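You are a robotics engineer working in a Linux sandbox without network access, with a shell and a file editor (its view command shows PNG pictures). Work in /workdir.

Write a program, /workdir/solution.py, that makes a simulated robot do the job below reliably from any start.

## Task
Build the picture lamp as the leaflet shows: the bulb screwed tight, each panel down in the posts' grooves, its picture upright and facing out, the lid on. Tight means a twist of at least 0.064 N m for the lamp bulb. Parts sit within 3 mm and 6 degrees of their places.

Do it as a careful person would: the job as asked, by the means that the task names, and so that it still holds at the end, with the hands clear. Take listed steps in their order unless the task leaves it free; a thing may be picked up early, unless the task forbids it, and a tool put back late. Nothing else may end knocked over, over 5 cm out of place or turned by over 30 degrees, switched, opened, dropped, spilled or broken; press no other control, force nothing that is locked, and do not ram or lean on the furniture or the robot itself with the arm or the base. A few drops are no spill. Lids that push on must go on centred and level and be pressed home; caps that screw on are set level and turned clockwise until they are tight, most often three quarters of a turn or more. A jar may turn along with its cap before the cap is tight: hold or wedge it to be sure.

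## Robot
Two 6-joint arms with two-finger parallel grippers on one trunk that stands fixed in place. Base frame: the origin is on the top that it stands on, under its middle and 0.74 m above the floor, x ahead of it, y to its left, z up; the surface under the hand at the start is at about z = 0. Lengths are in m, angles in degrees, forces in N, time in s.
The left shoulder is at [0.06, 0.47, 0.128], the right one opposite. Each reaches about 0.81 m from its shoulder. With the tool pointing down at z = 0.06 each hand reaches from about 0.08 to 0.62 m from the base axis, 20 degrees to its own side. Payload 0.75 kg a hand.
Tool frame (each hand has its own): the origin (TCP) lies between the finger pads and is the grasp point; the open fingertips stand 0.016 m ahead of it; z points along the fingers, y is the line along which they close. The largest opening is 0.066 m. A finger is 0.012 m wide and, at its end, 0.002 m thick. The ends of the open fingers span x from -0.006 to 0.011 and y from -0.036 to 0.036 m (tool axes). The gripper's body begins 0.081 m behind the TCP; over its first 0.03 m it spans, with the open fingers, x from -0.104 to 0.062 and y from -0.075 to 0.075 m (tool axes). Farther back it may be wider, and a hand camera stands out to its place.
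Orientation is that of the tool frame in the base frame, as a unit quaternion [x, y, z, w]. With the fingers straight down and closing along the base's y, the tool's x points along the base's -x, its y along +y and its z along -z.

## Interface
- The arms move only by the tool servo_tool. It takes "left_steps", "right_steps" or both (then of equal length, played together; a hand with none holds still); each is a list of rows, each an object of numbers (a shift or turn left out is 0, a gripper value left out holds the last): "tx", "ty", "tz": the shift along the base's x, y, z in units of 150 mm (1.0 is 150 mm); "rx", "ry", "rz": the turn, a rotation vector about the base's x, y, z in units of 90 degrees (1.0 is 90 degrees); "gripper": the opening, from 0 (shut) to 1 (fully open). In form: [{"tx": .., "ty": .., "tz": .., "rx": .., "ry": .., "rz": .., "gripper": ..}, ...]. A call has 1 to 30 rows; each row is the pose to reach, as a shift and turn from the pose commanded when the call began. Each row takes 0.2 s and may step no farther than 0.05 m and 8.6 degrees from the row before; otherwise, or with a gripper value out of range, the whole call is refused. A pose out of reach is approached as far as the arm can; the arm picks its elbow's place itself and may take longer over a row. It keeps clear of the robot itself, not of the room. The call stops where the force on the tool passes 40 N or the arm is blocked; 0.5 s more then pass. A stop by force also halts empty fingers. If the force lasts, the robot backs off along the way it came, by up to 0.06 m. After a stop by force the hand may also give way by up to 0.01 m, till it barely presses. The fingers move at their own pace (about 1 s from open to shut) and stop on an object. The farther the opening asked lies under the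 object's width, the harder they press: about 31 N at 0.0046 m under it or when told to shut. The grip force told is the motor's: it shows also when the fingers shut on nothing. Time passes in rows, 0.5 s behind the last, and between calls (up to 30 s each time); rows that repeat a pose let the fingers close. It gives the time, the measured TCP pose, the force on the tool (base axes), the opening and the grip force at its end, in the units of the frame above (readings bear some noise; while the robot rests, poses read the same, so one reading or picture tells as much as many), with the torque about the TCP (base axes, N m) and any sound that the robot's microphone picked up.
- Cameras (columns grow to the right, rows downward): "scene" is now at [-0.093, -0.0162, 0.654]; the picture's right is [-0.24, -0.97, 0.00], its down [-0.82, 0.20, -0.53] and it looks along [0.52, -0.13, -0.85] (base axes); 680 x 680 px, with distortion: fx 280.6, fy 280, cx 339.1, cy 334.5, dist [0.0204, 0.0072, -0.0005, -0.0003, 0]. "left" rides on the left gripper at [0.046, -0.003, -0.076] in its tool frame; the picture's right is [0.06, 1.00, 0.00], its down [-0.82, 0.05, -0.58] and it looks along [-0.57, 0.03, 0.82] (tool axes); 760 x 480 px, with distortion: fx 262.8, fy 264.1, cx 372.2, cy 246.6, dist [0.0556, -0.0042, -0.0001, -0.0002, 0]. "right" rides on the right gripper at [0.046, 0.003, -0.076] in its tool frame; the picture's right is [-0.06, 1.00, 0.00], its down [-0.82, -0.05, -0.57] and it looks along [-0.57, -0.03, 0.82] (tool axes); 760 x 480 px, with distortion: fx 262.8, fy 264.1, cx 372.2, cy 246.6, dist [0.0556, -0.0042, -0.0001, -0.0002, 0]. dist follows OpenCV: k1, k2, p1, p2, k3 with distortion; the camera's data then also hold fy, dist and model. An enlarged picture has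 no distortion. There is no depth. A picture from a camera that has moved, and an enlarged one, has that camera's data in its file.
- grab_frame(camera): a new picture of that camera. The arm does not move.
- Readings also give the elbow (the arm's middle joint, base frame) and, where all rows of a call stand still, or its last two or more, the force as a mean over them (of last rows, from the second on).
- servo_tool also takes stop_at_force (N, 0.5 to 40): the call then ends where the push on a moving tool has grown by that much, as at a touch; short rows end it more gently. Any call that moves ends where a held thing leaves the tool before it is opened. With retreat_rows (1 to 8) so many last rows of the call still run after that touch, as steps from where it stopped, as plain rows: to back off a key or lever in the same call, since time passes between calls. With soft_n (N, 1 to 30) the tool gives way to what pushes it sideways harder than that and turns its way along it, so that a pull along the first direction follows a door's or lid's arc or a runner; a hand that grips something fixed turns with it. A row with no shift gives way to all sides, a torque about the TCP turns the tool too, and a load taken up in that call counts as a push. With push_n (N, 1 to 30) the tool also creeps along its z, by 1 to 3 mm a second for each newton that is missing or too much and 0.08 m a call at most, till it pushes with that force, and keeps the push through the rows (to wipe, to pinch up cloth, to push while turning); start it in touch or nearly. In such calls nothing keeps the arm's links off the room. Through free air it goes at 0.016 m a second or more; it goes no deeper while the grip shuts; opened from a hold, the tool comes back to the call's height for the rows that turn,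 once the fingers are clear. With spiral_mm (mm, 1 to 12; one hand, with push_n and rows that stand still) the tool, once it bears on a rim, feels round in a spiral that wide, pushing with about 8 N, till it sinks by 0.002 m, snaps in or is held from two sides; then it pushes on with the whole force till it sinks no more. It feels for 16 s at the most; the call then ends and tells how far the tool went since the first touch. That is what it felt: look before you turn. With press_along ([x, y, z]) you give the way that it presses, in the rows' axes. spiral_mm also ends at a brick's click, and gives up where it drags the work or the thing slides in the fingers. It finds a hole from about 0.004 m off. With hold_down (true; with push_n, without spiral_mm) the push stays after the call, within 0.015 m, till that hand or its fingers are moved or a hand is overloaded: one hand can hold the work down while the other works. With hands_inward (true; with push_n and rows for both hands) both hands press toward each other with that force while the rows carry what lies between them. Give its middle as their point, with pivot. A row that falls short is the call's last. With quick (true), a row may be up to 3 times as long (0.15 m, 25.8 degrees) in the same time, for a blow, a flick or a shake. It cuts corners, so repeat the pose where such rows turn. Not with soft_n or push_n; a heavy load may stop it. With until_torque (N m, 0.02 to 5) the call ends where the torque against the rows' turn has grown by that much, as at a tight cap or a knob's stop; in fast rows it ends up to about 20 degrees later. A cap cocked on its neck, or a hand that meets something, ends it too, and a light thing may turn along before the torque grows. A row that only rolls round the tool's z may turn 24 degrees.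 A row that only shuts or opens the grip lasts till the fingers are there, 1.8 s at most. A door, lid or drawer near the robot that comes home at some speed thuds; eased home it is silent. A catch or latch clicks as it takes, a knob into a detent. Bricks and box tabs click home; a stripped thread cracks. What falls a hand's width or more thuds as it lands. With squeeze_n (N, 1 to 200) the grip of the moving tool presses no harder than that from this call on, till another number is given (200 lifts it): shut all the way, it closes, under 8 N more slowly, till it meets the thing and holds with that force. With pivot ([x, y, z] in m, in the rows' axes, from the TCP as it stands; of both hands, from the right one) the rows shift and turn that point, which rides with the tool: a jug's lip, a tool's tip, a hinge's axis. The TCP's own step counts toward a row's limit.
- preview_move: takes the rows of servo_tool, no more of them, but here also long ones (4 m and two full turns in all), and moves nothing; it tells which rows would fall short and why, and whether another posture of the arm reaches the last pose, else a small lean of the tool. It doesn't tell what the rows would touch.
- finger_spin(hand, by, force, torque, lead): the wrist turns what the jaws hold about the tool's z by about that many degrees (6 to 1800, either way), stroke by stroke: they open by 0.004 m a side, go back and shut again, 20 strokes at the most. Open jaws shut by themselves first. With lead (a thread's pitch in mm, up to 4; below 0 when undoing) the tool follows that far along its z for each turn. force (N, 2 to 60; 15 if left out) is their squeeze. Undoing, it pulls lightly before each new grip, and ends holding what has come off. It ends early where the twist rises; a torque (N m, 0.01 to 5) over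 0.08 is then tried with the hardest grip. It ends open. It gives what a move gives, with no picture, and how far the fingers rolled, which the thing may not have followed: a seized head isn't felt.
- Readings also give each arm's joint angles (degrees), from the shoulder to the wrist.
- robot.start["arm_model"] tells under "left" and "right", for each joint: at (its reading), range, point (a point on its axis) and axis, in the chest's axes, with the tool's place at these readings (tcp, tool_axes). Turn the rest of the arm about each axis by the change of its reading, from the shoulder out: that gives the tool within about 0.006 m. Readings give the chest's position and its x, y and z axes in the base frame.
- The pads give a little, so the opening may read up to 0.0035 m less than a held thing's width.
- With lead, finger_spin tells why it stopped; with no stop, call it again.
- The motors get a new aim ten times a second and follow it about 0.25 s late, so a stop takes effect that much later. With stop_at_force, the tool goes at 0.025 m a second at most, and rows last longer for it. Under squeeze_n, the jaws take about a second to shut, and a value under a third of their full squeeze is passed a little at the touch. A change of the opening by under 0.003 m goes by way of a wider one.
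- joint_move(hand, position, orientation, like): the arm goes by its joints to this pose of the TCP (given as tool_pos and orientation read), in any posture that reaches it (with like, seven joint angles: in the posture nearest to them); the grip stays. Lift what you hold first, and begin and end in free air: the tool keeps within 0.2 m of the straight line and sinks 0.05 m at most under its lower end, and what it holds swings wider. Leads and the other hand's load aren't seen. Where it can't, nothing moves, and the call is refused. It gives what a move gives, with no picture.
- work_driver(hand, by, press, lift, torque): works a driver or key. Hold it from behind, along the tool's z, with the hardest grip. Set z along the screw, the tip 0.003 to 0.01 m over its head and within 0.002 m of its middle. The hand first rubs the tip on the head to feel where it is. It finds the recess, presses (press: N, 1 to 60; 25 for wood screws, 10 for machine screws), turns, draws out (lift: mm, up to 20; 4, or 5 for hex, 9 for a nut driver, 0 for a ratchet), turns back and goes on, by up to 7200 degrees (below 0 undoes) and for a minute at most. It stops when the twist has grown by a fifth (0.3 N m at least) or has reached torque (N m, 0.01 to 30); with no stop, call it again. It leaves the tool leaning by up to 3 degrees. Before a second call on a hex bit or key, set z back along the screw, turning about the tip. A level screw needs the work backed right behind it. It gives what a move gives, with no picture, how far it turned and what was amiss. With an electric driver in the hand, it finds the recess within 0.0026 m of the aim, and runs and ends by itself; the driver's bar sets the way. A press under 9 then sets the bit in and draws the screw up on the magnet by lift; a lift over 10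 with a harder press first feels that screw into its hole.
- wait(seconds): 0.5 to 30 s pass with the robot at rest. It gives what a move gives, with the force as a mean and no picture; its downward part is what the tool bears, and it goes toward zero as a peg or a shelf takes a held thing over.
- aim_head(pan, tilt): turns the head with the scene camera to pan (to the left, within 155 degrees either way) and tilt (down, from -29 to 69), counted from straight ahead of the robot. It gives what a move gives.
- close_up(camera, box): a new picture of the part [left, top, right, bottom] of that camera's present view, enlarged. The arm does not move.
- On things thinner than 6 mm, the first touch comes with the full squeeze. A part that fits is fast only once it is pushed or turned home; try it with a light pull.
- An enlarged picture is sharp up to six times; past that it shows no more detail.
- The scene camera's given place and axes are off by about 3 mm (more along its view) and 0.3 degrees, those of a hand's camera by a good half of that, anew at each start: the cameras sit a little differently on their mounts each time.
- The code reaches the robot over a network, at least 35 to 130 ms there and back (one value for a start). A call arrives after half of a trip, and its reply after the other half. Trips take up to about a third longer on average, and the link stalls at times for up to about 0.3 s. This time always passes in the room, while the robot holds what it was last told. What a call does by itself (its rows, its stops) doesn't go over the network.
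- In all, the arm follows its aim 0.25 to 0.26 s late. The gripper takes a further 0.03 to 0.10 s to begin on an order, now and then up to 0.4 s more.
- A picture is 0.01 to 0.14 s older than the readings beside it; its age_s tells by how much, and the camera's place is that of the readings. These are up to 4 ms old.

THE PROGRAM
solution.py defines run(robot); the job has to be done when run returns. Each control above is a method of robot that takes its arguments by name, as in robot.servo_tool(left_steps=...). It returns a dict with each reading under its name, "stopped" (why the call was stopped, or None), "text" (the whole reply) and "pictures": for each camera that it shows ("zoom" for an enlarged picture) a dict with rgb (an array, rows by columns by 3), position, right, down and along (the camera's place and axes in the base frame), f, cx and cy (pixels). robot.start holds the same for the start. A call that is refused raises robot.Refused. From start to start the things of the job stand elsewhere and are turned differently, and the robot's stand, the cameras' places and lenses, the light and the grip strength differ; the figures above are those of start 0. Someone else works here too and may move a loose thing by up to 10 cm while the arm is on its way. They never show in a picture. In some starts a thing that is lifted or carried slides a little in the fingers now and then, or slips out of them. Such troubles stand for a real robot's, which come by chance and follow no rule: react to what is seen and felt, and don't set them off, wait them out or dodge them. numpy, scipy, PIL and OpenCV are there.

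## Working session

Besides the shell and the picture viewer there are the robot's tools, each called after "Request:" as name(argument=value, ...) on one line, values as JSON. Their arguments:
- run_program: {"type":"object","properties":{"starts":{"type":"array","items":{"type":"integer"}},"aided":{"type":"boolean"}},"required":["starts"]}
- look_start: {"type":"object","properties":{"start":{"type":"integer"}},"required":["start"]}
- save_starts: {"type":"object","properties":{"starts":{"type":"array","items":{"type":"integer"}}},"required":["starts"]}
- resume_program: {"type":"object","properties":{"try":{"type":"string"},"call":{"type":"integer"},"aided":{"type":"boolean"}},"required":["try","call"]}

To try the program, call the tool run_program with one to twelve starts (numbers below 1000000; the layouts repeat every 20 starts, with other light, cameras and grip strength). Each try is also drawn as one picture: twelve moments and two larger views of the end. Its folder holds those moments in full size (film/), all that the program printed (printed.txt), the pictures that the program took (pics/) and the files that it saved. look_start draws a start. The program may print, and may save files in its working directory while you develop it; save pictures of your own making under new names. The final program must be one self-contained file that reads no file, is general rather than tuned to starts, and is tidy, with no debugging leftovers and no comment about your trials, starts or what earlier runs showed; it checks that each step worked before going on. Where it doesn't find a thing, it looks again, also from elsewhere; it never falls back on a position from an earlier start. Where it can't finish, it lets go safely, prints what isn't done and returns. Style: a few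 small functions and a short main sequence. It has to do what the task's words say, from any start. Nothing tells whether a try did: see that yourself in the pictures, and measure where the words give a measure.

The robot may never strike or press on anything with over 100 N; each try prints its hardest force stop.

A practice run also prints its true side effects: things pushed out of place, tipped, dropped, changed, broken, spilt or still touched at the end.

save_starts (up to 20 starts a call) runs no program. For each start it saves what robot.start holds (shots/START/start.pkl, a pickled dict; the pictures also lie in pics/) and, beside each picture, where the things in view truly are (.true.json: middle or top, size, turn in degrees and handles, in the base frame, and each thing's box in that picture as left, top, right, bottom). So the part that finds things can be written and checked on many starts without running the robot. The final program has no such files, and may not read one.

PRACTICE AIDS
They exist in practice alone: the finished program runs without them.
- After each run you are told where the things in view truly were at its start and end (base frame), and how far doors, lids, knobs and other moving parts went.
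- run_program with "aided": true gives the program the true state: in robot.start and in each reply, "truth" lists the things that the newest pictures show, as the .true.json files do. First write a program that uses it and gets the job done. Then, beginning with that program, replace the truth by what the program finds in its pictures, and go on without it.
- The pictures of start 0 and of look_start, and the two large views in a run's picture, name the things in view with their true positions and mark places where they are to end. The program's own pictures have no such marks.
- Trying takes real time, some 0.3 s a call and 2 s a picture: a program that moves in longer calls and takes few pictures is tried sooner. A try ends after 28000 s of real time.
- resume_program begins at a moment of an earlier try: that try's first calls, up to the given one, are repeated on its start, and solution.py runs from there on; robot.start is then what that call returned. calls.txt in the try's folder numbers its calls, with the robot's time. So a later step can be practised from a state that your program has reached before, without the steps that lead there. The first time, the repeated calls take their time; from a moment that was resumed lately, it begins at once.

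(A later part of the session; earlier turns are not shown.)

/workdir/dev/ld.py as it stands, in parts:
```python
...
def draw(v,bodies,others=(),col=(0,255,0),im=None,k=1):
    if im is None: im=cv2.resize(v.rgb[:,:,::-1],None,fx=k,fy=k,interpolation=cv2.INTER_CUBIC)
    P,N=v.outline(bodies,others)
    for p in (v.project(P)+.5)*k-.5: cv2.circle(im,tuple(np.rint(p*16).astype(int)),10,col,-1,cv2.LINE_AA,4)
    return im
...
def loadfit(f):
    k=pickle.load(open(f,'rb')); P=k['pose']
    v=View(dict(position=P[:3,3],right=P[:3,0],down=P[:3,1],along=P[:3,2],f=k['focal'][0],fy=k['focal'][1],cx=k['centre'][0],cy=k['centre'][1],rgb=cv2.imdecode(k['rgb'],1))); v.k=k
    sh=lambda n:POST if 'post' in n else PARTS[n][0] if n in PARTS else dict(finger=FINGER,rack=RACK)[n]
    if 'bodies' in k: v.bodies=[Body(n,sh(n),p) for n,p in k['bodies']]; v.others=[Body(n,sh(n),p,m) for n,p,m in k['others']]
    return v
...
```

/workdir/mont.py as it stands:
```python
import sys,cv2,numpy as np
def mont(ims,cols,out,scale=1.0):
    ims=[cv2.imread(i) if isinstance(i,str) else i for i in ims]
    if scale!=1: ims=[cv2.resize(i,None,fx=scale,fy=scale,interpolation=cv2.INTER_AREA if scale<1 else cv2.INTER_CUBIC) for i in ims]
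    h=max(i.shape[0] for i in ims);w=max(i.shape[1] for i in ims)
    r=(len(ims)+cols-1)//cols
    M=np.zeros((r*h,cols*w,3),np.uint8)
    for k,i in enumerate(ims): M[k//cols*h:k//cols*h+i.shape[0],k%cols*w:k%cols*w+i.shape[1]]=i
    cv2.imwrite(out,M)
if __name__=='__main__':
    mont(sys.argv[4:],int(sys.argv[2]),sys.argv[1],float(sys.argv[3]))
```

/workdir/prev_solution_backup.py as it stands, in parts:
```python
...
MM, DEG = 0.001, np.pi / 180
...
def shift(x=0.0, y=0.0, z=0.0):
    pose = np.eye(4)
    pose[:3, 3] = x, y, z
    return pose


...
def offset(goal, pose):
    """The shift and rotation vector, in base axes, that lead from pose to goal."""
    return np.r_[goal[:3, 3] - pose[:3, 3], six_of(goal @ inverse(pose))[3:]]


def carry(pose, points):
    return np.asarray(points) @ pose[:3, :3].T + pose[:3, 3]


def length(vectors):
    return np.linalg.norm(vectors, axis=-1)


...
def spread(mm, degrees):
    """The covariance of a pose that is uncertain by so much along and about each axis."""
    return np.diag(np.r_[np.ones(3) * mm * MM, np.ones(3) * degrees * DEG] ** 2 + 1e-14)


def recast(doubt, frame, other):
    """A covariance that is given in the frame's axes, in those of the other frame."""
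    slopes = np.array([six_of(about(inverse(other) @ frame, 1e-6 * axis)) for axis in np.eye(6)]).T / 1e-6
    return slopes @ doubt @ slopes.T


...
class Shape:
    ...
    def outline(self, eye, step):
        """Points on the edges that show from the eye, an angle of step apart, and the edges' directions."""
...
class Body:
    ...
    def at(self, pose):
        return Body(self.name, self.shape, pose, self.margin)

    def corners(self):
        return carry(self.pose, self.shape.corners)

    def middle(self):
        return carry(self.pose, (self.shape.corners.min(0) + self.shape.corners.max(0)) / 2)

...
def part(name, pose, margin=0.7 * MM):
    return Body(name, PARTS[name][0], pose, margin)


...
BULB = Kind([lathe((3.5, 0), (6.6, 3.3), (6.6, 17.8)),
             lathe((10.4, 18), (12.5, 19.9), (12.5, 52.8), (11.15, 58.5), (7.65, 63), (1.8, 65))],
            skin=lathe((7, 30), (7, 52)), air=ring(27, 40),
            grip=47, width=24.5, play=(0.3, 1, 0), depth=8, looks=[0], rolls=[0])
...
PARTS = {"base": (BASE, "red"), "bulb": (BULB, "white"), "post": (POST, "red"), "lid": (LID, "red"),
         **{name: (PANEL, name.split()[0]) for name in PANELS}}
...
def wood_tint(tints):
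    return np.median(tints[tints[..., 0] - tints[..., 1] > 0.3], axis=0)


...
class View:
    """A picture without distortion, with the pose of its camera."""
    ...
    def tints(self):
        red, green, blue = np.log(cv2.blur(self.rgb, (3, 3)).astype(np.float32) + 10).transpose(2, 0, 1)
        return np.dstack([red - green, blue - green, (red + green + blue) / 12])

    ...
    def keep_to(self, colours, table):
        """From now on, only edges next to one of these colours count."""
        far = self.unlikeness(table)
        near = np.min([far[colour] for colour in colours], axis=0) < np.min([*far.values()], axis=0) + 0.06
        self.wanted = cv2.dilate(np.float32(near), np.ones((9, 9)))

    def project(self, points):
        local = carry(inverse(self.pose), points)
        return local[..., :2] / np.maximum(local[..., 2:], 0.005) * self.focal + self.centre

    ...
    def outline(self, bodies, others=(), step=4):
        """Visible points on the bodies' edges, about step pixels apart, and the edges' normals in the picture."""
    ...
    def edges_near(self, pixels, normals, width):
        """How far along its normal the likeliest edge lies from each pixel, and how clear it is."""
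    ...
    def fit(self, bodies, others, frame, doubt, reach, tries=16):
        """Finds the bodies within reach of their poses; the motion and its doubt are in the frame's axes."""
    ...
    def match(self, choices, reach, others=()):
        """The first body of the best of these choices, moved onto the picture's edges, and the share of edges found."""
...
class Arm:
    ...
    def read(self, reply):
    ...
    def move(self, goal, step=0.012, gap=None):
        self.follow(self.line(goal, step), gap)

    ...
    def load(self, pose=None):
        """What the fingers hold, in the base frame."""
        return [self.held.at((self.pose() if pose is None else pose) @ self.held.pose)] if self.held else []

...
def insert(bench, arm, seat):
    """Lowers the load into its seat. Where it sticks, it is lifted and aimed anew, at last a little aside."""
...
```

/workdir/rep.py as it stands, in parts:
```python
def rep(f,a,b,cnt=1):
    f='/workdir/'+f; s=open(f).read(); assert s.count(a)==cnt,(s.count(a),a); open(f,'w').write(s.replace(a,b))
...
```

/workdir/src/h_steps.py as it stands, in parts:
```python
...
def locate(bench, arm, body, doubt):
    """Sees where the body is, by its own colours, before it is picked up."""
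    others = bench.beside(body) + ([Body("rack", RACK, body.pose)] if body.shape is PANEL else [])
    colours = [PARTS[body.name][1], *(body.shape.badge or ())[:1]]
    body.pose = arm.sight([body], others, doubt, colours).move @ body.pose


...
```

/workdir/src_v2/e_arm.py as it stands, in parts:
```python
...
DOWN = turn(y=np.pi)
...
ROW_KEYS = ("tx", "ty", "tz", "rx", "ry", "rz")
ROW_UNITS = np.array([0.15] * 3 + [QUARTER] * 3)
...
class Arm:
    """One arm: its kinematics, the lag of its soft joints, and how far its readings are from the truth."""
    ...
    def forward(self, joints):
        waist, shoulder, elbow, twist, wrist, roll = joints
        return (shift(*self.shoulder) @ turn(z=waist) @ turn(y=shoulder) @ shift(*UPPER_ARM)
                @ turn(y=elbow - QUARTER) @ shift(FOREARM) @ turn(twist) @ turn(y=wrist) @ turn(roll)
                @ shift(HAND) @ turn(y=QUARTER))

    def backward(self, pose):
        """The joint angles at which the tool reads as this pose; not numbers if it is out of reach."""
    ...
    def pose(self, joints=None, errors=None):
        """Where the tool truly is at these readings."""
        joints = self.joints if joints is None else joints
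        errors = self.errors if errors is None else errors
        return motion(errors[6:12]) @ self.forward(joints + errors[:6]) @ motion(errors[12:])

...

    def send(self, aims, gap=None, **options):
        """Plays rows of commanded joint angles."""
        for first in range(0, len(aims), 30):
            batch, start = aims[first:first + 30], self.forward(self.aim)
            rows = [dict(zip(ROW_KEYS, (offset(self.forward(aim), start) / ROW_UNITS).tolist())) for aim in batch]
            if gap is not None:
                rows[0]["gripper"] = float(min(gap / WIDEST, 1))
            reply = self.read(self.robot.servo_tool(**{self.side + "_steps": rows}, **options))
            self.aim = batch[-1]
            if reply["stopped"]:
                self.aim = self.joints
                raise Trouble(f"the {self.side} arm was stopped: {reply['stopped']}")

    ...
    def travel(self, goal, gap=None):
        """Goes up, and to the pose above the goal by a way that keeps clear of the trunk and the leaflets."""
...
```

```bash
cd /workdir && P=runs/047_start402/pics; python mont.py v/m402.png 4 0.42 $P/0{55,59,63,64,65,67,68,70,94,95,96,99}_zoom.png $P/{100,125,129,155}_zoom.png; cat dev/dbg.py; cat dev/ld.py; grep -n DEV src/*.py
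```

```text
# development harness: logs to dev.txt, saves overlays and checkpoints
import sys,time,traceback; sys.path.insert(0,'/workdir/dev')
import ld
from ld import *
from x import Log,truth
F=open('dev.txt','w'); N=[0]; R=[None,0]; LAG=[]
def say(*a): print(R[0].n+R[1],*a,file=F,flush=True)
def debug(a,v,bodies,others,f):
    ot=[*others,*a.fingers()]; N[0]+=1
    cv2.imwrite('f%03d.jpg'%N[0],draw(v,[b.at(f.move@b.pose) for b in bodies],ot))
    pickle.dump(dict(rgb=cv2.imencode('.png',v.rgb)[1],pose=v.pose,focal=v.focal,centre=v.centre,tool=a.pose(),gap=a.gap,move=f.move,bodies=[(b.name,b.pose) for b in bodies],others=[(b.name,b.pose,b.margin) for b in ot]),open('f%03d.pkl'%N[0],'wb'))
    say('  f%03d'%N[0],a.side[0],sys._getframe(2).f_code.co_name,bodies[0].name,len(bodies),'found %.2f %.2f'%(f.found,f.weakest),f.points,offset(f.move@bodies[0].pose,bodies[0].pose)*U,'gap %.1f'%(a.gap*1e3))
def note(a,tag,*v): say('  ',tag,np.array(v)*(U if len(v)==6 else 1e3))
def sdebug(b,s):
    N[0]+=1; cv2.imwrite('f%03d.jpg'%N[0],draw(s.view,[*b.loose,*(b.lamp() if b.place is not None else [])] or [TRUNK]))
    v=s.view; pickle.dump(dict(rgb=cv2.imencode('.png',v.rgb)[1],pose=v.pose,focal=v.focal,centre=v.centre,built=[(x.name,x.pose) for x in b.built],place=b.place),open('f%03d.pkl'%N[0],'wb'))
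    say('  f%03d survey'%N[0],b.place is not None and b.place[:2,3]*1e3,[x.name[:3]+' %.2f'%getattr(x,'score',-1)+'L'*int(tilt_of(x.pose)>1) for x in b.loose])
Bench.log=lambda *a:0; Arm.debug=debug; Arm.note=note; Bench.debug=sdebug
_dip=Arm.dip
def dip(a,goal,slack):
    n=R[0].n; _dip(a,goal,slack); say('   dip',R[0].n-n,six_of(inverse(goal)@a.load()[0].pose)*U)
Arm.dip=dip
_follow=Arm.follow
def follow(a,path,gap=None,rest=True):
    q=a.joints; _follow(a,path,gap,rest)
    if rest: LAG.append((a.side,a.held and a.held.name,q,path[-2] if len(path)>1 else q,path[-1],a.joints))
Arm.follow=follow
_plan=Bench.plan
def plan(b,body,*a):
    p=_plan(b,body,*a)
    if p and sys._getframe(1).f_code.co_name=='take': say('  pick',body.name,p.arm.side,'cost %.1f'%p.cost,'lean %.0f'%(np.arcsin(p.grip[2,0])/DEG+1e-6),body.pose[:3,3]*1e3)
    return p
Bench.plan=plan
KINDS={k:getattr(ld,k) for k in('BASE','BULB','POST','PANEL','LID')}
class P(pickle.Pickler):
    def persistent_id(s,o): return 'robot' if o is R[0] else next((k for k,v in KINDS.items() if v is o),None)
class Q(pickle.Unpickler):
    def persistent_load(s,k): return R[0] if k=='robot' else KINDS[k]
def _print(*a): say('!!',*a); print(R[0].n+R[1],*a)
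ld.print=_print
def judge(r):
    if 'head pan, tilt' in r.start: r.aim_head(pan=0,tilt=55)
    o=r.grab_frame(camera='scene'); T=o.get('truth')
    if not T: return
    T=T['things'] if isinstance(T,dict) else T
    if 0: c=View(o['pictures']['scene']).project([.6,.03,.13]); cv2.imwrite('leaflet.jpg',r.close_up(camera='scene',box=[int(x) for x in np.r_[c-[140,65],c+[140,65]]])['pictures']['zoom']['rgb'][:,:,::-1])
    b=next(t for t in T if t['name']=='lamp base'); B=inverse(shift(*b['centre'][:2])@turn(z=b['yaw']*DEG)); bad=[]; n=0; sides={}
    for t in T:
        k=t['name'].split()[-1]; p=carry(B,t['centre'])*1e3; y=t['yaw']-b['yaw']; a=np.degrees(np.arctan2(p[1],p[0]))
        if k=='post': e=length([abs(p[0])-40,abs(p[1])-40,p[2]-62]); ey=wrap(y-a+45,360)
        elif k=='panel': e=length([abs(p[:2]).max()-41.5,abs(p[:2]).min(),p[2]-67]); ey=wrap(y-a-90,360); sides[PANELS.index(t['name'].split()[0]+' panel')]=round(a/90)
        elif k=='lid': e=length(p-[0,0,123]); ey=wrap(y,90)
        elif k=='bulb': e=length(p-[0,0,60]); ey=0; by=wrap(y,90)
        else: continue
        n+=1
        if e>2.5 or abs(ey)>5 or t['tilt']>3: bad.append((t['name'],round(float(e),1),round(ey),t['tilt']))
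    _print('JUDGE',n,'seen; bad',bad,'order',len({(s-i)%4 for i,s in sides.items()})==1)
def main(robot,resume=None,hook=None):
    r=R[0]=Log(robot); first=0; t0=time.time()
    if resume: bench,first,R[1]=Q(open('/workdir/runs/'+resume+'.pkl','rb')).load()
    else: bench=Bench(r)
    try:
        for i in range(first,len(STEPS)):
            P(open('s%d.pkl'%i,'wb')).dump((bench,i,r.n+R[1])); say('STEP',i,STEPS[i][0],'real %.0f'%(time.time()-t0))
            if hook and hook(bench,i): break
            if not persist(bench,STEPS[i][1]): _print('NOT DONE',STEPS[i][0]); break
        else: _print('built')
        persist(bench,clear_hands)
        if len(bench.built)==11: judge(r)
    finally: pickle.dump(LAG,open('lag.pkl','wb'))
import sys,glob; sys.path.insert(0,'/workdir/dev'); sys.path.insert(0,'/workdir')
from rl import *
from mont import mont
for _f in sorted(glob.glob('/workdir/src/*.py')): exec(compile(open(_f).read(),_f,'exec'))
np.set_printoptions(precision=2,suppress=True,linewidth=200)
U=np.r_[[1e3]*3,[1/DEG]*3]
def draw(v,bodies,others=(),col=(0,255,0),im=None,k=1):
    if im is None: im=cv2.resize(v.rgb[:,:,::-1],None,fx=k,fy=k,interpolation=cv2.INTER_CUBIC)
    P,N=v.outline(bodies,others)
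    for p in (v.project(P)+.5)*k-.5: cv2.circle(im,tuple(np.rint(p*16).astype(int)),10,col,-1,cv2.LINE_AA,4)
    return im
def pose_of(o,h):
    T=shift(*o[h+'_tool_pos']); T[:3,:3]=Rotation.from_quat(o[h+'_orientation']).as_matrix(); return T
def shots(d):
    """(call no, camera, picture, last reading) for each picture of a run"""
    L=readlog(d); F=[f for f in sorted(glob.glob(d+'/pics/*.png'),key=lambda f:int(f.split('/')[-1].split('_')[0])) if not f.split('/')[-1].startswith('000_')]; out=[]; last=L[0][3]
    for i,n,kw,o,dt in L[1:]:
        if 'left_tool_pos' in o: last=o
        for c in o['pictures']: out.append((i,kw.get('camera',c),last))
    F=F[len(F)-len(out):]
    return [(i,c,f,o) for (i,c,o),f in zip(out,F)]
def tune(make,par,steps,data,rounds=2,doubt=spread(5,3)):
    """data: list of [view,[poses],others]; line scans on each parameter with refits of the pose"""
    def ev(p,keep=False):
        sh=make(**p); r=[]
        for D in data:
            v,ps,ot=D[:3]; f=v.refine([Body('x',sh,q) for q in ps],ot,ps[0],D[3] if len(D)>3 else doubt,np.zeros(6),2.0); r.append(f.found)
            if keep: D[1]=[f.move@q for q in ps]
        return np.mean(r)
    for rd in range(rounds):
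        for k,st in steps.items():
            xs=par[k]+st*np.arange(-2,3)/(1+rd*.7); ys=np.array([ev({**par,k:x}) for x in xs]); i=ys.argmax()
            par[k]=float(xs[i]+((xs[1]-xs[0])*.5*(ys[i-1]-ys[i+1])/(ys[i-1]-2*ys[i]+ys[i+1]-1e-12) if 0<i<4 else 0))
            sc=ev(par,True)
        print({k:round(v,2) for k,v in par.items()},round(sc,3),flush=True)
    return par
def loadviews(d):
    out=[]
    for k in pickle.load(open(d+'/views.pkl','rb')):
        v=View(dict(position=k['pose'][:3,3],right=k['pose'][:3,0],down=k['pose'][:3,1],along=k['pose'][:3,2],f=k['focal'][0],fy=k['focal'][1],cx=k['centre'][0],cy=k['centre'][1],rgb=k['rgb'])); v.k=k; out.append(v)
    return out
def loadfit(f):
    k=pickle.load(open(f,'rb')); P=k['pose']
    v=View(dict(position=P[:3,3],right=P[:3,0],down=P[:3,1],along=P[:3,2],f=k['focal'][0],fy=k['focal'][1],cx=k['centre'][0],cy=k['centre'][1],rgb=cv2.imdecode(k['rgb'],1))); v.k=k
    sh=lambda n:POST if 'post' in n else PARTS[n][0] if n in PARTS else dict(finger=FINGER,rack=RACK)[n]
    if 'bodies' in k: v.bodies=[Body(n,sh(n),p) for n,p in k['bodies']]; v.others=[Body(n,sh(n),p,m) for n,p,m in k['others']]
    return v
def fits(pat,runs):
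    import re
    return [d+'/'+l.split()[1]+'.pkl' for d in sorted(glob.glob('/workdir/runs/'+runs)) if glob.glob(d+'/dev.txt') for l in open(d+'/dev.txt') if re.search(pat,l) and l.split()[1][0]=='f']
src/e_arm.py:88:        self.reply = reply  #DEV
src/e_arm.py:248:            self.debug(view, bodies, others, fit)  #DEV
src/e_arm.py:266:        self.note("grooves", max(proofs) / 1e3, yaw / DEG / 1e3)  #DEV
src/f_find.py:140:    best.score = max(entry[0] for entry in finds)  #DEV
src/g_bench.py:87:            for survey in surveys: self.debug(survey)  #DEV
src/g_bench.py:186:                self.log(place, cost)  #DEV
src/h_steps.py:107:        if angle == 0: arm.debug(view, [body], bench.lamp(), fit)  #DEV
src/h_steps.py:111:    arm.note("swung", best / 1e3, max(score(a) for a in swings if abs(a) > 2) / 1e3)  #DEV
src/h_steps.py:126:        arm.note("entered", height)  #DEV
src/h_steps.py:131:            arm.note("pressed", height)  #DEV
src/h_steps.py:149:    arm.note("seated", *six_of(inverse(body.pose) @ pose))  #DEV
src/h_steps.py:218:        arm.note("twist", bench.twists[-1], arm.reply[arm.side + "_torque"][2], arm.reply[arm.side + "_force"][2] / 1e3)  #DEV
src/h_steps.py:257:    arm.note("seated", *six_of(inverse(bulb.pose) @ pose))  #DEV
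```

View /workdir/v/m402.png

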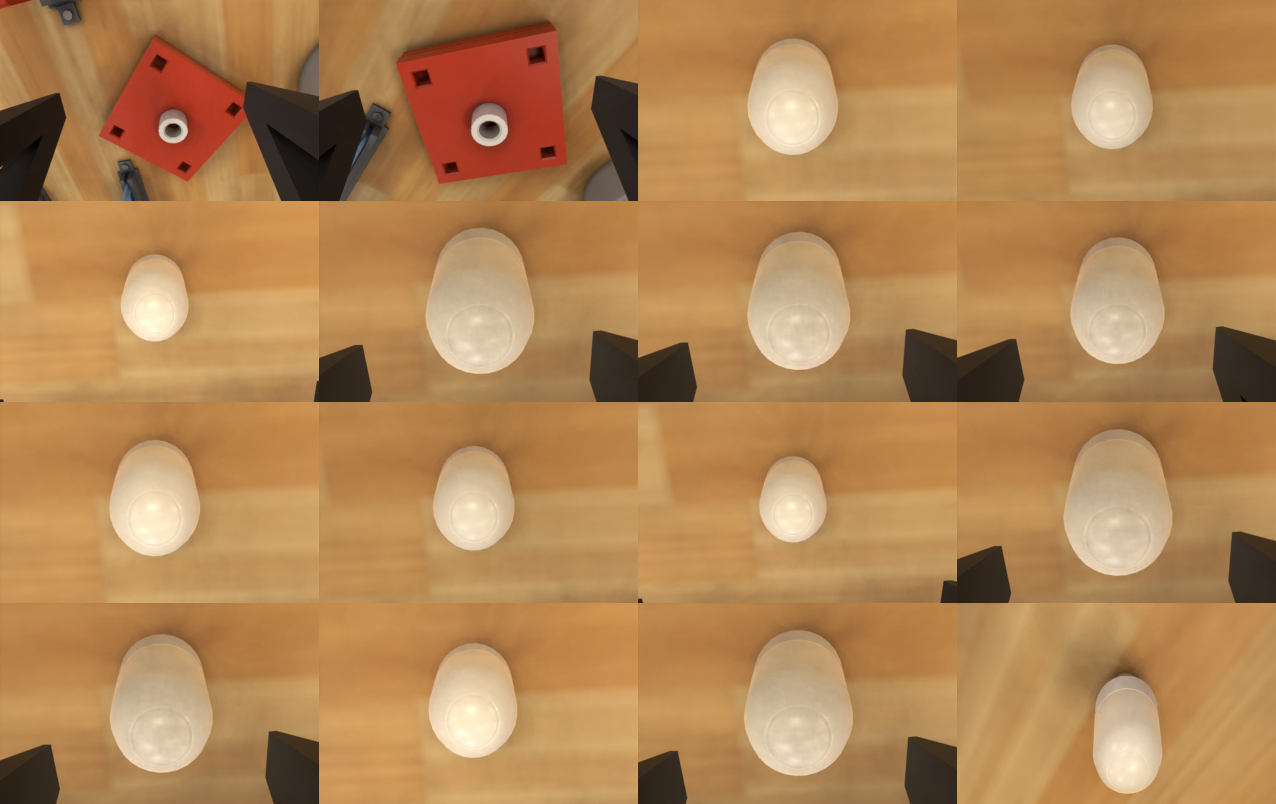

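```bash
cd /workdir && cat dev/rl.py; cat > t6.py <<'E'
import sys; sys.path.insert(0,'dev')
from ld import *
import json
def pic(f):
    j=json.load(open(f[:-4]+'.json')); j['rgb']=cv2.imread(f)[:,:,::-1]; return j
P='runs/047_start402/pics/'
print(json.load(open(P+'063_zoom.json')))
E
python t6.py
```

```text
import pickle,json,cv2,numpy as np,glob
def readlog(d):
    f=open(d+'/log.pkl','rb'); L=[]
    while True:
        try: L.append(pickle.load(f))
        except EOFError: return L
def pic(path):
    p=json.load(open(path[:-4]+'.json'))
    for k in('position','right','down','along','dist'):
        if k in p: p[k]=np.array(p[k],float)
    p['rgb']=cv2.imread(path)[:,:,::-1].copy(); return p
def plot(series,out,cols=3,w=520,h=300):
    # series: list of (title,[(x,y),...])
    ims=[]; C=[(200,0,0),(0,0,220),(0,150,0),(160,0,160),(0,140,200),(80,80,80)]
    for t,S in series:
        im=np.full((h,w,3),255,np.uint8); X=np.concatenate([np.ravel(s[0]) for s in S]); Y=np.concatenate([np.ravel(s[1]) for s in S])
        x0,x1,y0,y1=X.min(),X.max()+1e-9,Y.min(),Y.max()+1e-9
        f=lambda x,y:np.c_[50+(np.array(x)-x0)/(x1-x0)*(w-60),h-25-(np.array(y)-y0)/(y1-y0)*(h-50)].astype(np.int32)
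        for v in np.linspace(y0,y1,5):
            a=f([x0,x1],[v,v]); cv2.line(im,a[0],a[1],(220,220,220)); cv2.putText(im,'%.2f'%v,(0,a[0][1]+4),0,.4,0)
        for v in np.linspace(x0,x1,5):
            a=f([v,v],[y0,y1]); cv2.line(im,a[0],a[1],(220,220,220)); cv2.putText(im,'%.2f'%v,(a[0][0]-35,h-8),0,.4,0)
        for i,s in enumerate(S):
            a=f(s[0],s[1])
            if len(s)<3: cv2.polylines(im,[a],False,C[i%6],1,cv2.LINE_AA)
            for p in a: cv2.circle(im,p,2,C[i%6],-1)
        cv2.putText(im,t,(60,15),0,.5,0); ims.append(im)
    import sys; sys.path.insert(0,'/workdir'); from mont import mont; mont(ims,cols,out)
{'position': [0.0552, -0.2714, 0.2348], 'right': [0.1117, 0.9927, 0.0453], 'down': [0.838, -0.1186, 0.5327], 'along': [0.5341, -0.0215, -0.8451], 'f': 1461.4, 'cx': 392.1, 'cy': 840.2, 'age_s': 0.043}
```

```bash
cd /workdir && cat > t6.py <<'E'
import sys; sys.path.insert(0,'dev')
from ld import *
P='runs/047_start402/pics/'
table=wood_tint(View(pic(P+'000_right.png')).tints()); print('table',table)
ims=[]
for n in ('063','065','067','099','129','155'):
    v=View(pic(P+n+'_zoom.png')); b=part('bulb',shift(.104,-.277,0))
    f0=v.fit([b],[],b.pose,spread(8,2),0.03,40); b2=b.at(f0.move@b.pose)
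    t=v.tints(); c=np.int32(v.project(b2.middle())); print(n,'local wood',wood_tint(t)-table,'bulb',t[c[1],c[0]]-table, 'rel. local',t[c[1],c[0]]-wood_tint(t))
    v.keep_to(['white'],table); f1=v.fit([b2],[],b.pose,spread(2,1),0.006,16)
    print('   no filter %.2f  filter %.2f'%(f0.found,f1.found))
    im=draw(v,[b2]); im[v.wanted==0]//=2; ims.append(im)
mont(ims,3,'v/a.png',.5)
E
python t6.py
```

```text
table [ 0.23 -0.33  1.23]
063 local wood [ 0.06 -0.16  0.01] bulb [-0.13  0.15  0.1 ] rel. local [-0.18  0.31  0.1 ]
   no filter 0.92  filter 0.48
065 local wood [ 0.05 -0.15  0.02] bulb [-0.13  0.15  0.12] rel. local [-0.18  0.3   0.1 ]
   no filter 0.92  filter 0.52
067 local wood [ 0.05 -0.13 -0.01] bulb [-0.11  0.14  0.06] rel. local [-0.16  0.27  0.07]
   no filter 0.91  filter 0.45
099 local wood [ 0.05 -0.13 -0.02] bulb [-0.12  0.14  0.06] rel. local [-0.16  0.28  0.07]
   no filter 0.92  filter 0.45
129 local wood [ 0.05 -0.14 -0.01] bulb [-0.11  0.15  0.06] rel. local [-0.16  0.28  0.08]
   no filter 0.92  filter 0.45
155 local wood [ 0.03 -0.12  0.01] bulb [-0.13  0.18  0.1 ] rel. local [-0.16  0.3   0.09]
   no filter 0.88  filter 0.87
```

View /workdir/v/a.png

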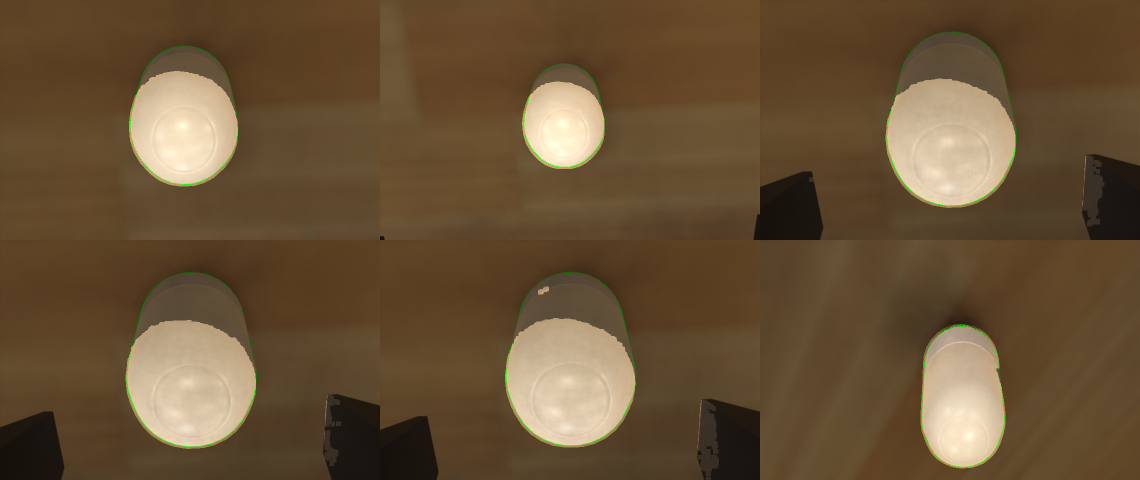

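```bash
cd /workdir && cat > t7.py <<'E'
import sys; sys.path.insert(0,'dev')
from ld import *
import os
from multiprocessing import Pool
def one(d):
    out=[]
    ref={s:wood_tint(View(pic(d+'/pics/000_%s.png'%s)).tints()) for s in('left','right')}
    res={'l':[],'r':[]}
    for l in open(d+'/dev.txt'):
        w=l.split()
        if len(w)>5 and w[3]=='locate' and w[4] in('bulb','post'):
            v=loadfit(d+'/'+w[1]+'.pkl'); t=v.tints()[::4,::4].reshape(-1,3); r=ref['left' if w[2]=='l' else 'right']
            m=length(t-r)<.3
            if m.mean()>.2: res[w[2]].append(np.median(t[m],0)-r)
    return d,{k:(np.median(v,0),np.std(v,0)) for k,v in res.items() if v}
D=[d for d in sorted(glob.glob('runs/0[12]*')) if os.path.exists(d+'/dev.txt') and os.path.exists(d+'/pics/000_left.png') and os.path.exists(d+'/s0.pkl') and os.path.exists(d+'/f020.pkl')]
print(len(D))
with Pool(4) as p:
    for d,r in p.map(one,D[-50:]): print(d[5:],*[f'{k} {m} sd {s}' for k,(m,s) in r.items()])
E
nproc; python t7.py
```

```text
2
61
021_start30
022_start31
022_start32
022_start33
022_start34
022_start35
022_start36
022_start37
022_start39
022_start43
025_start25
025_start27
025_start32
025_start38
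025_start40
025_start41
025_start46
025_start50
025_start59
025_start63
026_start21 l [ 0.09 -0.1  -0.13] sd [0. 0. 0.] r [ 0.07 -0.1  -0.05] sd [0.03 0.03 0.01]
026_start22 r [ 0.02 -0.06 -0.03] sd [0.03 0.03 0.02]
026_start24 r [ 0.05 -0.12 -0.03] sd [0.   0.   0.01]
026_start28 r [ 0.01 -0.03 -0.06] sd [0.   0.01 0.01]
026_start29 r [ 0.04 -0.05 -0.03] sd [0.03 0.03 0.02]
026_start30 r [ 0.01 -0.04 -0.05] sd [0. 0. 0.]
026_start31 l [ 0.07 -0.11 -0.04] sd [0.01 0.02 0.01] r [ 0.02 -0.04 -0.04] sd [0.03 0.03 0.02]
026_start32 r [ 0.05 -0.09 -0.05] sd [0.   0.01 0.01]
026_start33 r [ 0.01 -0.03 -0.04] sd [0.03 0.03 0.01]
026_start34 l [ 0.07 -0.15 -0.02] sd [0.   0.01 0.01] r [ 0.02 -0.03 -0.07] sd [0.03 0.03 0.01]
026_start35 l [-0.   -0.   -0.02] sd [0. 0. 0.]
026_start37 r [ 0.01 -0.06 -0.05] sd [0.04 0.04 0.02]
027_start42 r [ 0.   -0.05 -0.04] sd [0.03 0.03 0.01]
027_start44 r [-0.   -0.06 -0.02] sd [0.03 0.03 0.01]
027_start45 r [ 0.01 -0.04 -0.06] sd [0.03 0.02 0.02]
027_start48 r [ 0.04 -0.06 -0.04] sd [0.01 0.01 0.01]
027_start49 r [-0.02 -0.06 -0.05] sd [0.03 0.03 0.02]
027_start51 r [ 0.03 -0.06 -0.06] sd [0.03 0.02 0.02]
027_start53 r [ 0.03 -0.05  0.  ] sd [0.03 0.03 0.02]
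027_start54 r [ 0.02 -0.04 -0.06] sd [0.03 0.03 0.01]
027_start55 l [ 0.01 -0.03 -0.03] sd [0. 0. 0.] r [ 0.01 -0.03 -0.05] sd [0.03 0.03 0.01]
027_start56 l [ 0.05 -0.05 -0.06] sd [0.   0.01 0.  ] r [ 0.02 -0.05 -0.04] sd [0.02 0.03 0.01]
027_start57 r [ 0.01 -0.05 -0.04] sd [0.02 0.03 0.02]
027_start58 l [-0.01 -0.03  0.  ] sd [0.04 0.02 0.03] r [ 0.02 -0.05 -0.04] sd [0.01 0.02 0.01]
028_start42 r [ 0.   -0.05 -0.05] sd [0.03 0.03 0.02]
028_start44 r [-0.   -0.06 -0.03] sd [0.03 0.03 0.01]
028_start48 r [ 0.04 -0.06 -0.04] sd [0.01 0.01 0.02]
028_start49 r [-0.01 -0.05 -0.06] sd [0.03 0.03 0.02]
028_start55 l [ 0.01 -0.02 -0.02] sd [0. 0. 0.] r [ 0.01 -0.03 -0.05] sd [0.03 0.03 0.01]
028_start56 l [ 0.05 -0.04 -0.06] sd [0.   0.   0.01] r [ 0.01 -0.04 -0.04] sd [0.01 0.02 0.01]
```

View /workdir/runs/047_start402/pics/000_right.png

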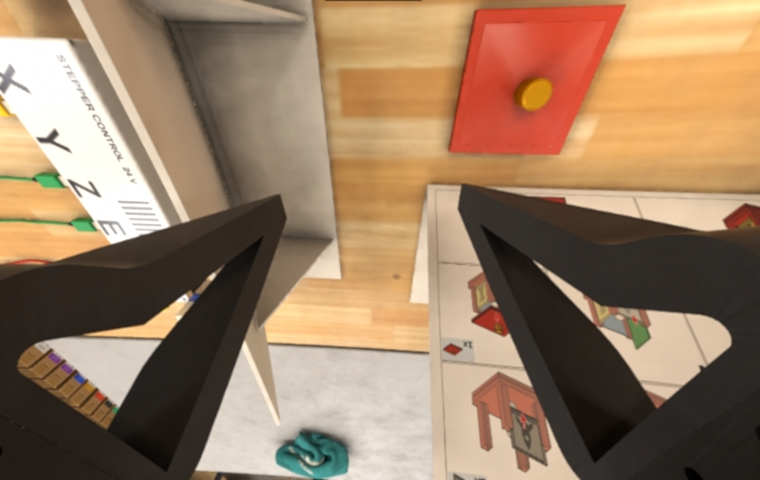

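```bash
cd /workdir && cat > t7.py <<'E'
import sys; sys.path.insert(0,'dev')
from ld import *
import os
from multiprocessing import Pool
cv2.setNumThreads(1)
def score(v,b):
    P,N=v.outline(b,v.others)
    if len(P)<15: return 0
    miss,clear=v.edges_near(v.project(P),N,1.5); return (clear*np.exp(-.5*miss**2)).sum()/(len(P)+5)
def one(d):
    out=[]
    ref={s:wood_tint(View(pic(d+'/pics/000_%s.png'%s)).tints()) for s in('left','right')}
    for l in open(d+'/dev.txt'):
        w=l.split()
        if len(w)>5 and w[3]=='locate':
            v=loadfit(d+'/'+w[1]+'.pkl'); t=v.tints()[::4,::4].reshape(-1,3); r=ref['left' if w[2]=='l' else 'right']
            b=[x.at(v.k['move']@x.pose) for x in v.bodies]; col=[PARTS[b[0].name][1], *(b[0].shape.badge or ())[:1]]
            s=[score(v,b)]; cov=[]
            m=length(t-r)<.25
            for tab in (r,np.median(t[m],0) if m.mean()>.1 else r):
                v.keep_to(col,tab); s.append(score(v,b))
                mask=np.zeros(v.wanted.shape,np.uint8); cv2.fillConvexPoly(mask,cv2.convexHull(np.int32(v.project(b[0].corners()))),1); mask=cv2.dilate(mask,np.ones((15,15)))
                cov.append(v.wanted[mask==0].mean())
            out.append((d,w[1],b[0].name,*s,*cov,m.mean()))
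    return out
D=[d for d in sorted(glob.glob('runs/0*')) if os.path.exists(d+'/dev.txt') and os.path.exists(d+'/pics/000_left.png') and os.path.exists(d+'/s0.pkl') and os.path.exists(d+'/f020.pkl') and d>'runs/026']
print(len(D))
with Pool(2) as p: R=sum(p.map(one,D),[])
pickle.dump(R,open('v/t7.pkl','wb'))
for n in PARTS:
    A=np.array([r[3:] for r in R if r[2]==n and r[3]>.6])
    print(n,len(A),'loss start-ref',np.percentile(A[:,0]-A[:,1],[50,90,99,100]),'local',np.percentile(A[:,0]-A[:,2],[50,90,99,100]),'bg',np.percentile(A[:,3],[50,90,100]),np.percentile(A[:,4],[50,90,100]),'wood',A[:,5].min().round(2))
E
time python t7.py
```

```text
47
base 104 loss start-ref [0. 0. 0. 0.] local [0. 0. 0. 0.] bg [0.04 0.13 0.19] [0.14 0.23 0.29] wood 0.33
bulb 96 loss start-ref [0.05 0.22 0.3  0.34] local [0.   0.05 0.4  0.41] bg [0.   0.05 0.18] [0.04 0.18 0.42] wood 0.64
post 340 loss start-ref [0.   0.   0.01 0.01] local [0.   0.   0.01 0.03] bg [0.02 0.19 0.45] [0.02 0.19 0.45] wood 0.12
lid 63 loss start-ref [0. 0. 0. 0.] local [0. 0. 0. 0.] bg [0.01 0.08 0.21] [0.   0.06 0.16] wood 0.33
white panel 78 loss start-ref [0. 0. 0. 0.] local [0. 0. 0. 0.] bg [0.05 0.19 0.38] [0.12 0.23 0.38] wood 0.52
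yellow panel 68 loss start-ref [0.   0.   0.01 0.01] local [0.   0.   0.02 0.04] bg [0.   0.03 0.17] [0.   0.   0.01] wood 0.63
blue panel 60 loss start-ref [0.   0.02 0.06 0.07] local [0.   0.   0.02 0.04] bg [0.   0.01 0.01] [0.03 0.07 0.1 ] wood 0.49
green panel 60 loss start-ref [0.   0.   0.01 0.01] local [0.   0.   0.01 0.01] bg [0.01 0.01 0.01] [0.01 0.01 0.01] wood 0.47
real	1m22.078s
user	2m15.849s
sys	0m6.444s
```

```bash
cd /workdir && cat > t8.py <<'E'
import sys; sys.path.insert(0,'dev')
from ld import *
from multiprocessing import Pool
cv2.setNumThreads(1)
R=pickle.load(open('v/t7.pkl','rb'))
B=[r for r in R if r[2]=='bulb']; O=[r for r in R if r[2]!='bulb']
def one(i):
    r=B[i]; v=loadfit(r[0]+'/'+r[1]+'.pkl'); rng=np.random.default_rng(i)
    doubt=recast(spread([5,5,3],1.5),v.bodies[0].pose,v.k['tool'])
    f=v.fit(v.bodies,v.others,v.k['tool'],doubt,.018,40); true=v.bodies[0].at(v.k['move']@v.bodies[0].pose)
    e=length(carry(f.move,v.bodies[0].middle())-true.middle())*1e3
    # the same picture with the bulb painted out
    mask=np.zeros(v.wanted.shape,np.uint8); cv2.fillConvexPoly(mask,cv2.convexHull(np.int32(v.project(true.corners()))),1); mask=cv2.dilate(mask,np.ones((15,15)))
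    rgb=cv2.inpaint(v.rgb,mask,3,cv2.INPAINT_TELEA); rgb[mask>0]=np.clip(cv2.blur(rgb,(15,15))[mask>0]+rng.normal(0,2,(mask.sum(),3)),0,255)
    v.tones=np.log(cv2.GaussianBlur(rgb.astype(np.float32),(0,0),.8)+40)
    g=v.fit(v.bodies,v.others,v.k['tool'],4*doubt,.03,120)
    o=O[rng.integers(len(O))]; w=loadfit(o[0]+'/'+o[1]+'.pkl'); v.tones=cv2.resize(w.tones,v.tones.shape[1::-1])
    h=v.fit(v.bodies,v.others,v.k['tool'],4*doubt,.03,120)
    return r[3],f.found,e,g.found,h.found
with Pool(2) as p: A=np.array(p.map(one,range(len(B))))
for k,n in enumerate(['logged pose nofilter','refit','mm','painted out','other picture']): print(n,np.percentile(A[:,k],[0,5,25,50,75,95,100]))
print([(B[i][:2],A[i]) for i in np.argsort(-A[:,2])[:6]])
E
time python t8.py
```

```text
logged pose nofilter [0.86 0.88 0.91 0.92 0.93 0.94 0.94]
refit [0.87 0.89 0.92 0.92 0.93 0.94 0.94]
mm [0.   0.   0.01 0.03 0.05 0.14 0.28]
painted out [0.04 0.04 0.06 0.08 0.11 0.28 0.39]
other picture [0.14 0.19 0.24 0.28 0.32 0.38 0.44]
[(('runs/026_start37', 'f009'), array([0.88, 0.92, 0.28, 0.26, 0.28])), (('runs/030_start66', 'f011'), array([0.86, 0.89, 0.22, 0.11, 0.36])), (('runs/045_start305', 'f021'), array([0.93, 0.93, 0.19, 0.15, 0.2 ])), (('runs/030_start66', 'f012'), array([0.87, 0.88, 0.18, 0.11, 0.26])), (('runs/027_start57', 'f008'), array([0.93, 0.93, 0.15, 0.07, 0.34])), (('runs/026_start24', 'f018'), array([0.91, 0.92, 0.13, 0.07, 0.22]))]
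real	2m25.363s
user	4m38.572s
sys	0m0.550s
```

```bash
cd /workdir && cat > t9.py <<'E'
import sys; sys.path.insert(0,'dev')
from ld import *
Arm.debug=lambda *a:0
class R:
    start=pickle.load(open('shots/0/start.pkl','rb'))
    def servo_tool(left_steps):
        A=np.array([[0]*6]+[[r[k] for k in ROW_KEYS] for r in left_steps])*ROW_UNITS; d=np.diff(A,axis=0); print(length(d[:,:3])*1e3,length(d[:,3:])/DEG); raise SystemExit
a=Arm(R,'left'); a.joints=a.backward(shift(.173,-.069,.045)@DOWN); a.aim=a.joints; a.gap=.012
a.travel(a.pose())
E
python t9.py
python - <<'E'
from rep import *
rep('src/e_arm.py','''    def send(self, aims, gap=None, **options):
        """Plays rows of commanded joint angles."""
''','''    def divide(self, start, end):
        """Joint angles up to end, in as few steps as the length of a row allows."""
        way = offset(self.forward(end), self.forward(start))
        return np.linspace(start, end, 2 + int(max(length(way[:3]) / 0.047, length(way[3:]) / (8.3 * DEG))))[1:]

    def send(self, aims, gap=None, **options):
        """Plays rows of commanded joint angles."""
        aims = np.vstack([*map(self.divide, [self.aim, *aims], aims)])
''')
rep('src/h_steps.py','''    """Sees where the body is, by its own colours, before it is picked up."""''','''    """Sees where the body is by the edges in its own colours; the bulb takes on the colour of the table."""''')
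rep('src/h_steps.py','''    colours = [PARTS[body.name][1], *(body.shape.badge or ())[:1]]''','''    colours = [] if body.shape is BULB else [PARTS[body.name][1], *(body.shape.badge or ())[:1]]''')
E
python t9.py; cat nm.py; cat hs.py
```

```text
[51.85 18.62 18.61 18.6  18.59 14.65] [4.12 0.49 0.49 0.49 0.49 0.08]
[25.93 25.93 18.62 18.61 18.6  18.59 14.65] [2.06 2.06 0.49 0.49 0.49 0.49 0.08]
# near misses
import glob,re,sys
for d in sorted(sum((glob.glob('runs/'+p+'*') for p in sys.argv[1:]),[])):
    try: L=open(d+'/dev.txt').read().splitlines()
    except OSError: continue
    out=[]
    for l in L:
        v=re.findall(r'\[(.*?)\]',l); w=l.split()
        if 'STEP' in l: st=w[2]
        if 'check_load' in l: k='panel' if 'panel' in l else w[4]
        m=re.search(r'(f\d+) . (\w+) (.*) \d+ found ([\d.]+)',l)
        if m and float(m[4])<.62: out.append('%s %s %s %s'%m.groups())
        elif m and m[2]=='check_load' and max(map(abs,map(float,v[0].split()[:2])))>3: out.append('%s load %s'%(m[1],' '.join(v[0].split())))
        if 'entered' in l and float(v[0])>(74.5 if k=='panel' else 3): out.append('%s entered %s %s'%(w[0],k,v[0]))
        if 'pressed' in l and float(v[0])>2.5: out.append('%s pressed %s %s'%(w[0],k,v[0]))
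        if 'swung [' in l and abs(float(v[0].split()[0]))>1: out.append('%s swung %s'%(w[0],v[0]))
        if 'seated' in l:
            x=list(map(float,v[0].split()))
            if abs(x[2])>2.8 or max(map(abs,x[3:5]))>(1.6 if st=='12' else 3): out.append('%s seated s%s %s'%(w[0],st,' '.join(v[0].split())))
        if 'pick' in l and (float(l.split('cost')[1].split()[0])>3 or abs(int(l.split('lean')[1].split()[0]))>(0 if 'panel' in l else 12)): out.append(' '.join(l.split('[')[0].split()))
        if '!!' in l and 'Trouble' in l: out.append(l[:60])
    print(d[5:],' | '.join(out))
import sys,json; sys.path.insert(0,'dev')
import ld
from ld import *
KINDS={k:getattr(ld,k) for k in('BASE','BULB','POST','PANEL','LID')}
class Q(pickle.Unpickler):
    def persistent_load(s,k): return KINDS.get(k)
for d in sorted(glob.glob('runs/'+sys.argv[1]+'*')):
    n=int(d.split('start')[1]); T=[]
    for f in glob.glob('shots/%d/pics/*.true.json'%(n%20))+glob.glob('shots/%d/pics/*.true.json'%(n%20+900)):
        t=json.load(open(f)); T+=t['things'] if isinstance(t,dict) else t
    try: b=Q(open(d+'/s1.pkl','rb')).load()[0]
    except FileNotFoundError: print(n,'none'); continue
    out=[]
    for x in b.lamp()+b.loose:
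        t=min((t for t in T if x.name.split()[0] in t['name']),key=lambda t:length(x.middle()-t['centre']))
        e=(x.middle()-t['centre'])*1e3; y=wrap(yaw_of(x.pose)/DEG-t['yaw']+(90 if x.shape is PANEL else 0),360 if x.shape in(PANEL,POST) else 90)
        out.append('%s%.1f(%.0f,%.0f,%.0f)'%(x.name[:2],x.score if hasattr(x,'score') else 0,*e[:2],y*(x.shape is not BULB)))
    print(n,*out)
```

```bash
cd /workdir && cat > fd.py <<'E'
import sys,glob,collections,numpy as np,re
np.set_printoptions(precision=2,suppress=True)
S=collections.defaultdict(list)
for d in sorted(sum((glob.glob('runs/'+p+'*') for p in sys.argv[1:]),[])):
    try: L=open(d+'/dev.txt').read().splitlines()
    except FileNotFoundError: continue
    for l in L:
        m=re.match(r'(\d+) +(f\d+) (\w) (\w+) (.+?) (\d+) found (\S+) (\S+) (\d+)',l)
        if m and m[4] not in('score','<lambda>'): S[m[4],m[5].split()[-1] if m[4]!='sight_lamp' else '%02d'%int(m[6])].append((float(m[7]),d[5:]+'/'+m[2]))
for k,v in sorted(S.items()):
    v.sort(); print(k,len(v),np.percentile([x[0] for x in v],[5,50]),*['%.2f %s'%x for x in v[:3]])
E
python fd.py 026 027 028 029 030 045; ls runs | cut -c1-3 | uniq -c | tail -22 | tr '\n' ' '
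```

```text
('check_bulb', 'bulb') 33 [0.82 0.9 ] 0.76 027_start57/f025 0.81 030_start52/f029 0.82 045_start315/f050
('check_load', 'base') 33 [0.74 0.77] 0.71 030_start60/f007 0.73 030_start205/f006 0.74 027_start55/f006
('check_load', 'bulb') 72 [0.66 0.78] 0.61 045_start315/f036 0.63 028_start49/f010 0.65 045_start311/f025
('check_load', 'lid') 55 [0.85 0.91] 0.68 045_start315/f123 0.80 030_start52/f120 0.85 027_start49/f094
('check_load', 'panel') 306 [0.75 0.89] 0.72 027_start48/f169 0.72 030_start60/f065 0.73 027_start48/f136
('check_load', 'post') 277 [0.7  0.78] 0.63 027_start54/f040 0.66 028_start55/f048 0.67 027_start54/f043
('has_swung', 'panel') 80 [0.68 0.89] 0.48 028_start42/f066 0.48 028_start56/f068 0.63 028_start44/f072
('locate', 'base') 70 [0.85 0.89] 0.83 045_start318/f017 0.83 045_start318/f018 0.84 030_start78/f005
('locate', 'bulb') 69 [0.67 0.87] 0.53 030_start66/f012 0.59 030_start66/f011 0.65 027_start53/f011
('locate', 'lid') 66 [0.03 0.92] 0.01 045_start318/f111 0.03 028_start48/f101 0.03 028_start48/f102
('locate', 'panel') 252 [0.62 0.86] 0.31 045_start305/f093 0.45 045_start305/f095 0.47 045_start305/f094
('locate', 'post') 281 [0.68 0.79] 0.58 030_start78/f031 0.61 030_start78/f032 0.66 030_start52/f041
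('settle', 'bulb') 33 [0.84 0.88] 0.72 030_start52/f018 0.84 030_start72/f016 0.84 045_start311/f029
('settle', 'lid') 27 [0.71 0.8 ] 0.69 027_start51/f098 0.71 045_start306/f114 0.72 030_start52/f124
('settle', 'panel') 141 [0.2  0.92] 0.07 028_start55/f098 0.08 028_start55/f088 0.08 028_start55/f089
('settle', 'post') 136 [0.68 0.79] 0.63 030_start52/f073 0.65 030_start52/f049 0.66 045_start311/f057
('sight_lamp', '01') 258 [0.68 0.79] 0.22 045_start315/f007 0.25 045_start315/f008 0.25 045_start315/f016
('sight_lamp', '02') 403 [0.71 0.86] 0.62 030_start52/f037 0.63 030_start52/f036 0.64 030_start52/f028
('sight_lamp', '03') 103 [0.7  0.79] 0.64 030_start52/f048 0.65 030_start52/f047 0.67 045_start311/f054
('sight_lamp', '04') 102 [0.68 0.8 ] 0.67 028_start55/f050 0.67 030_start52/f059 0.67 045_start318/f061
('sight_lamp', '05') 101 [0.74 0.8 ] 0.72 030_start52/f072 0.72 045_start305/f071 0.73 045_start311/f072
('sight_lamp', '06') 197 [0.68 0.81] 0.54 028_start55/f085 0.55 028_start55/f096 0.56 028_start55/f087
('sight_lamp', '07') 99 [0.49 0.78] 0.47 028_start55/f117 0.47 028_start55/f118 0.48 028_start55/f119
('sight_lamp', '08') 81 [0.71 0.78] 0.69 030_start60/f086 0.70 027_start57/f082 0.70 030_start60/f084
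('sight_lamp', '09') 82 [0.69 0.76] 0.68 027_start57/f088 0.68 030_start78/f097 0.68 045_start312/f101
('sight_lamp', '10') 61 [0.66 0.77] 0.65 027_start55/f098 0.65 030_start78/f107 0.65 045_start306/f112
      8 017       1 018       3 019       2 020       9 021      10 022       2 023       1 024      10 025      12 026      12 027       6 028      10 029       7 030      10 031       9 032       1 036       2 043       4 044       8 045       1 046      10 047 
```

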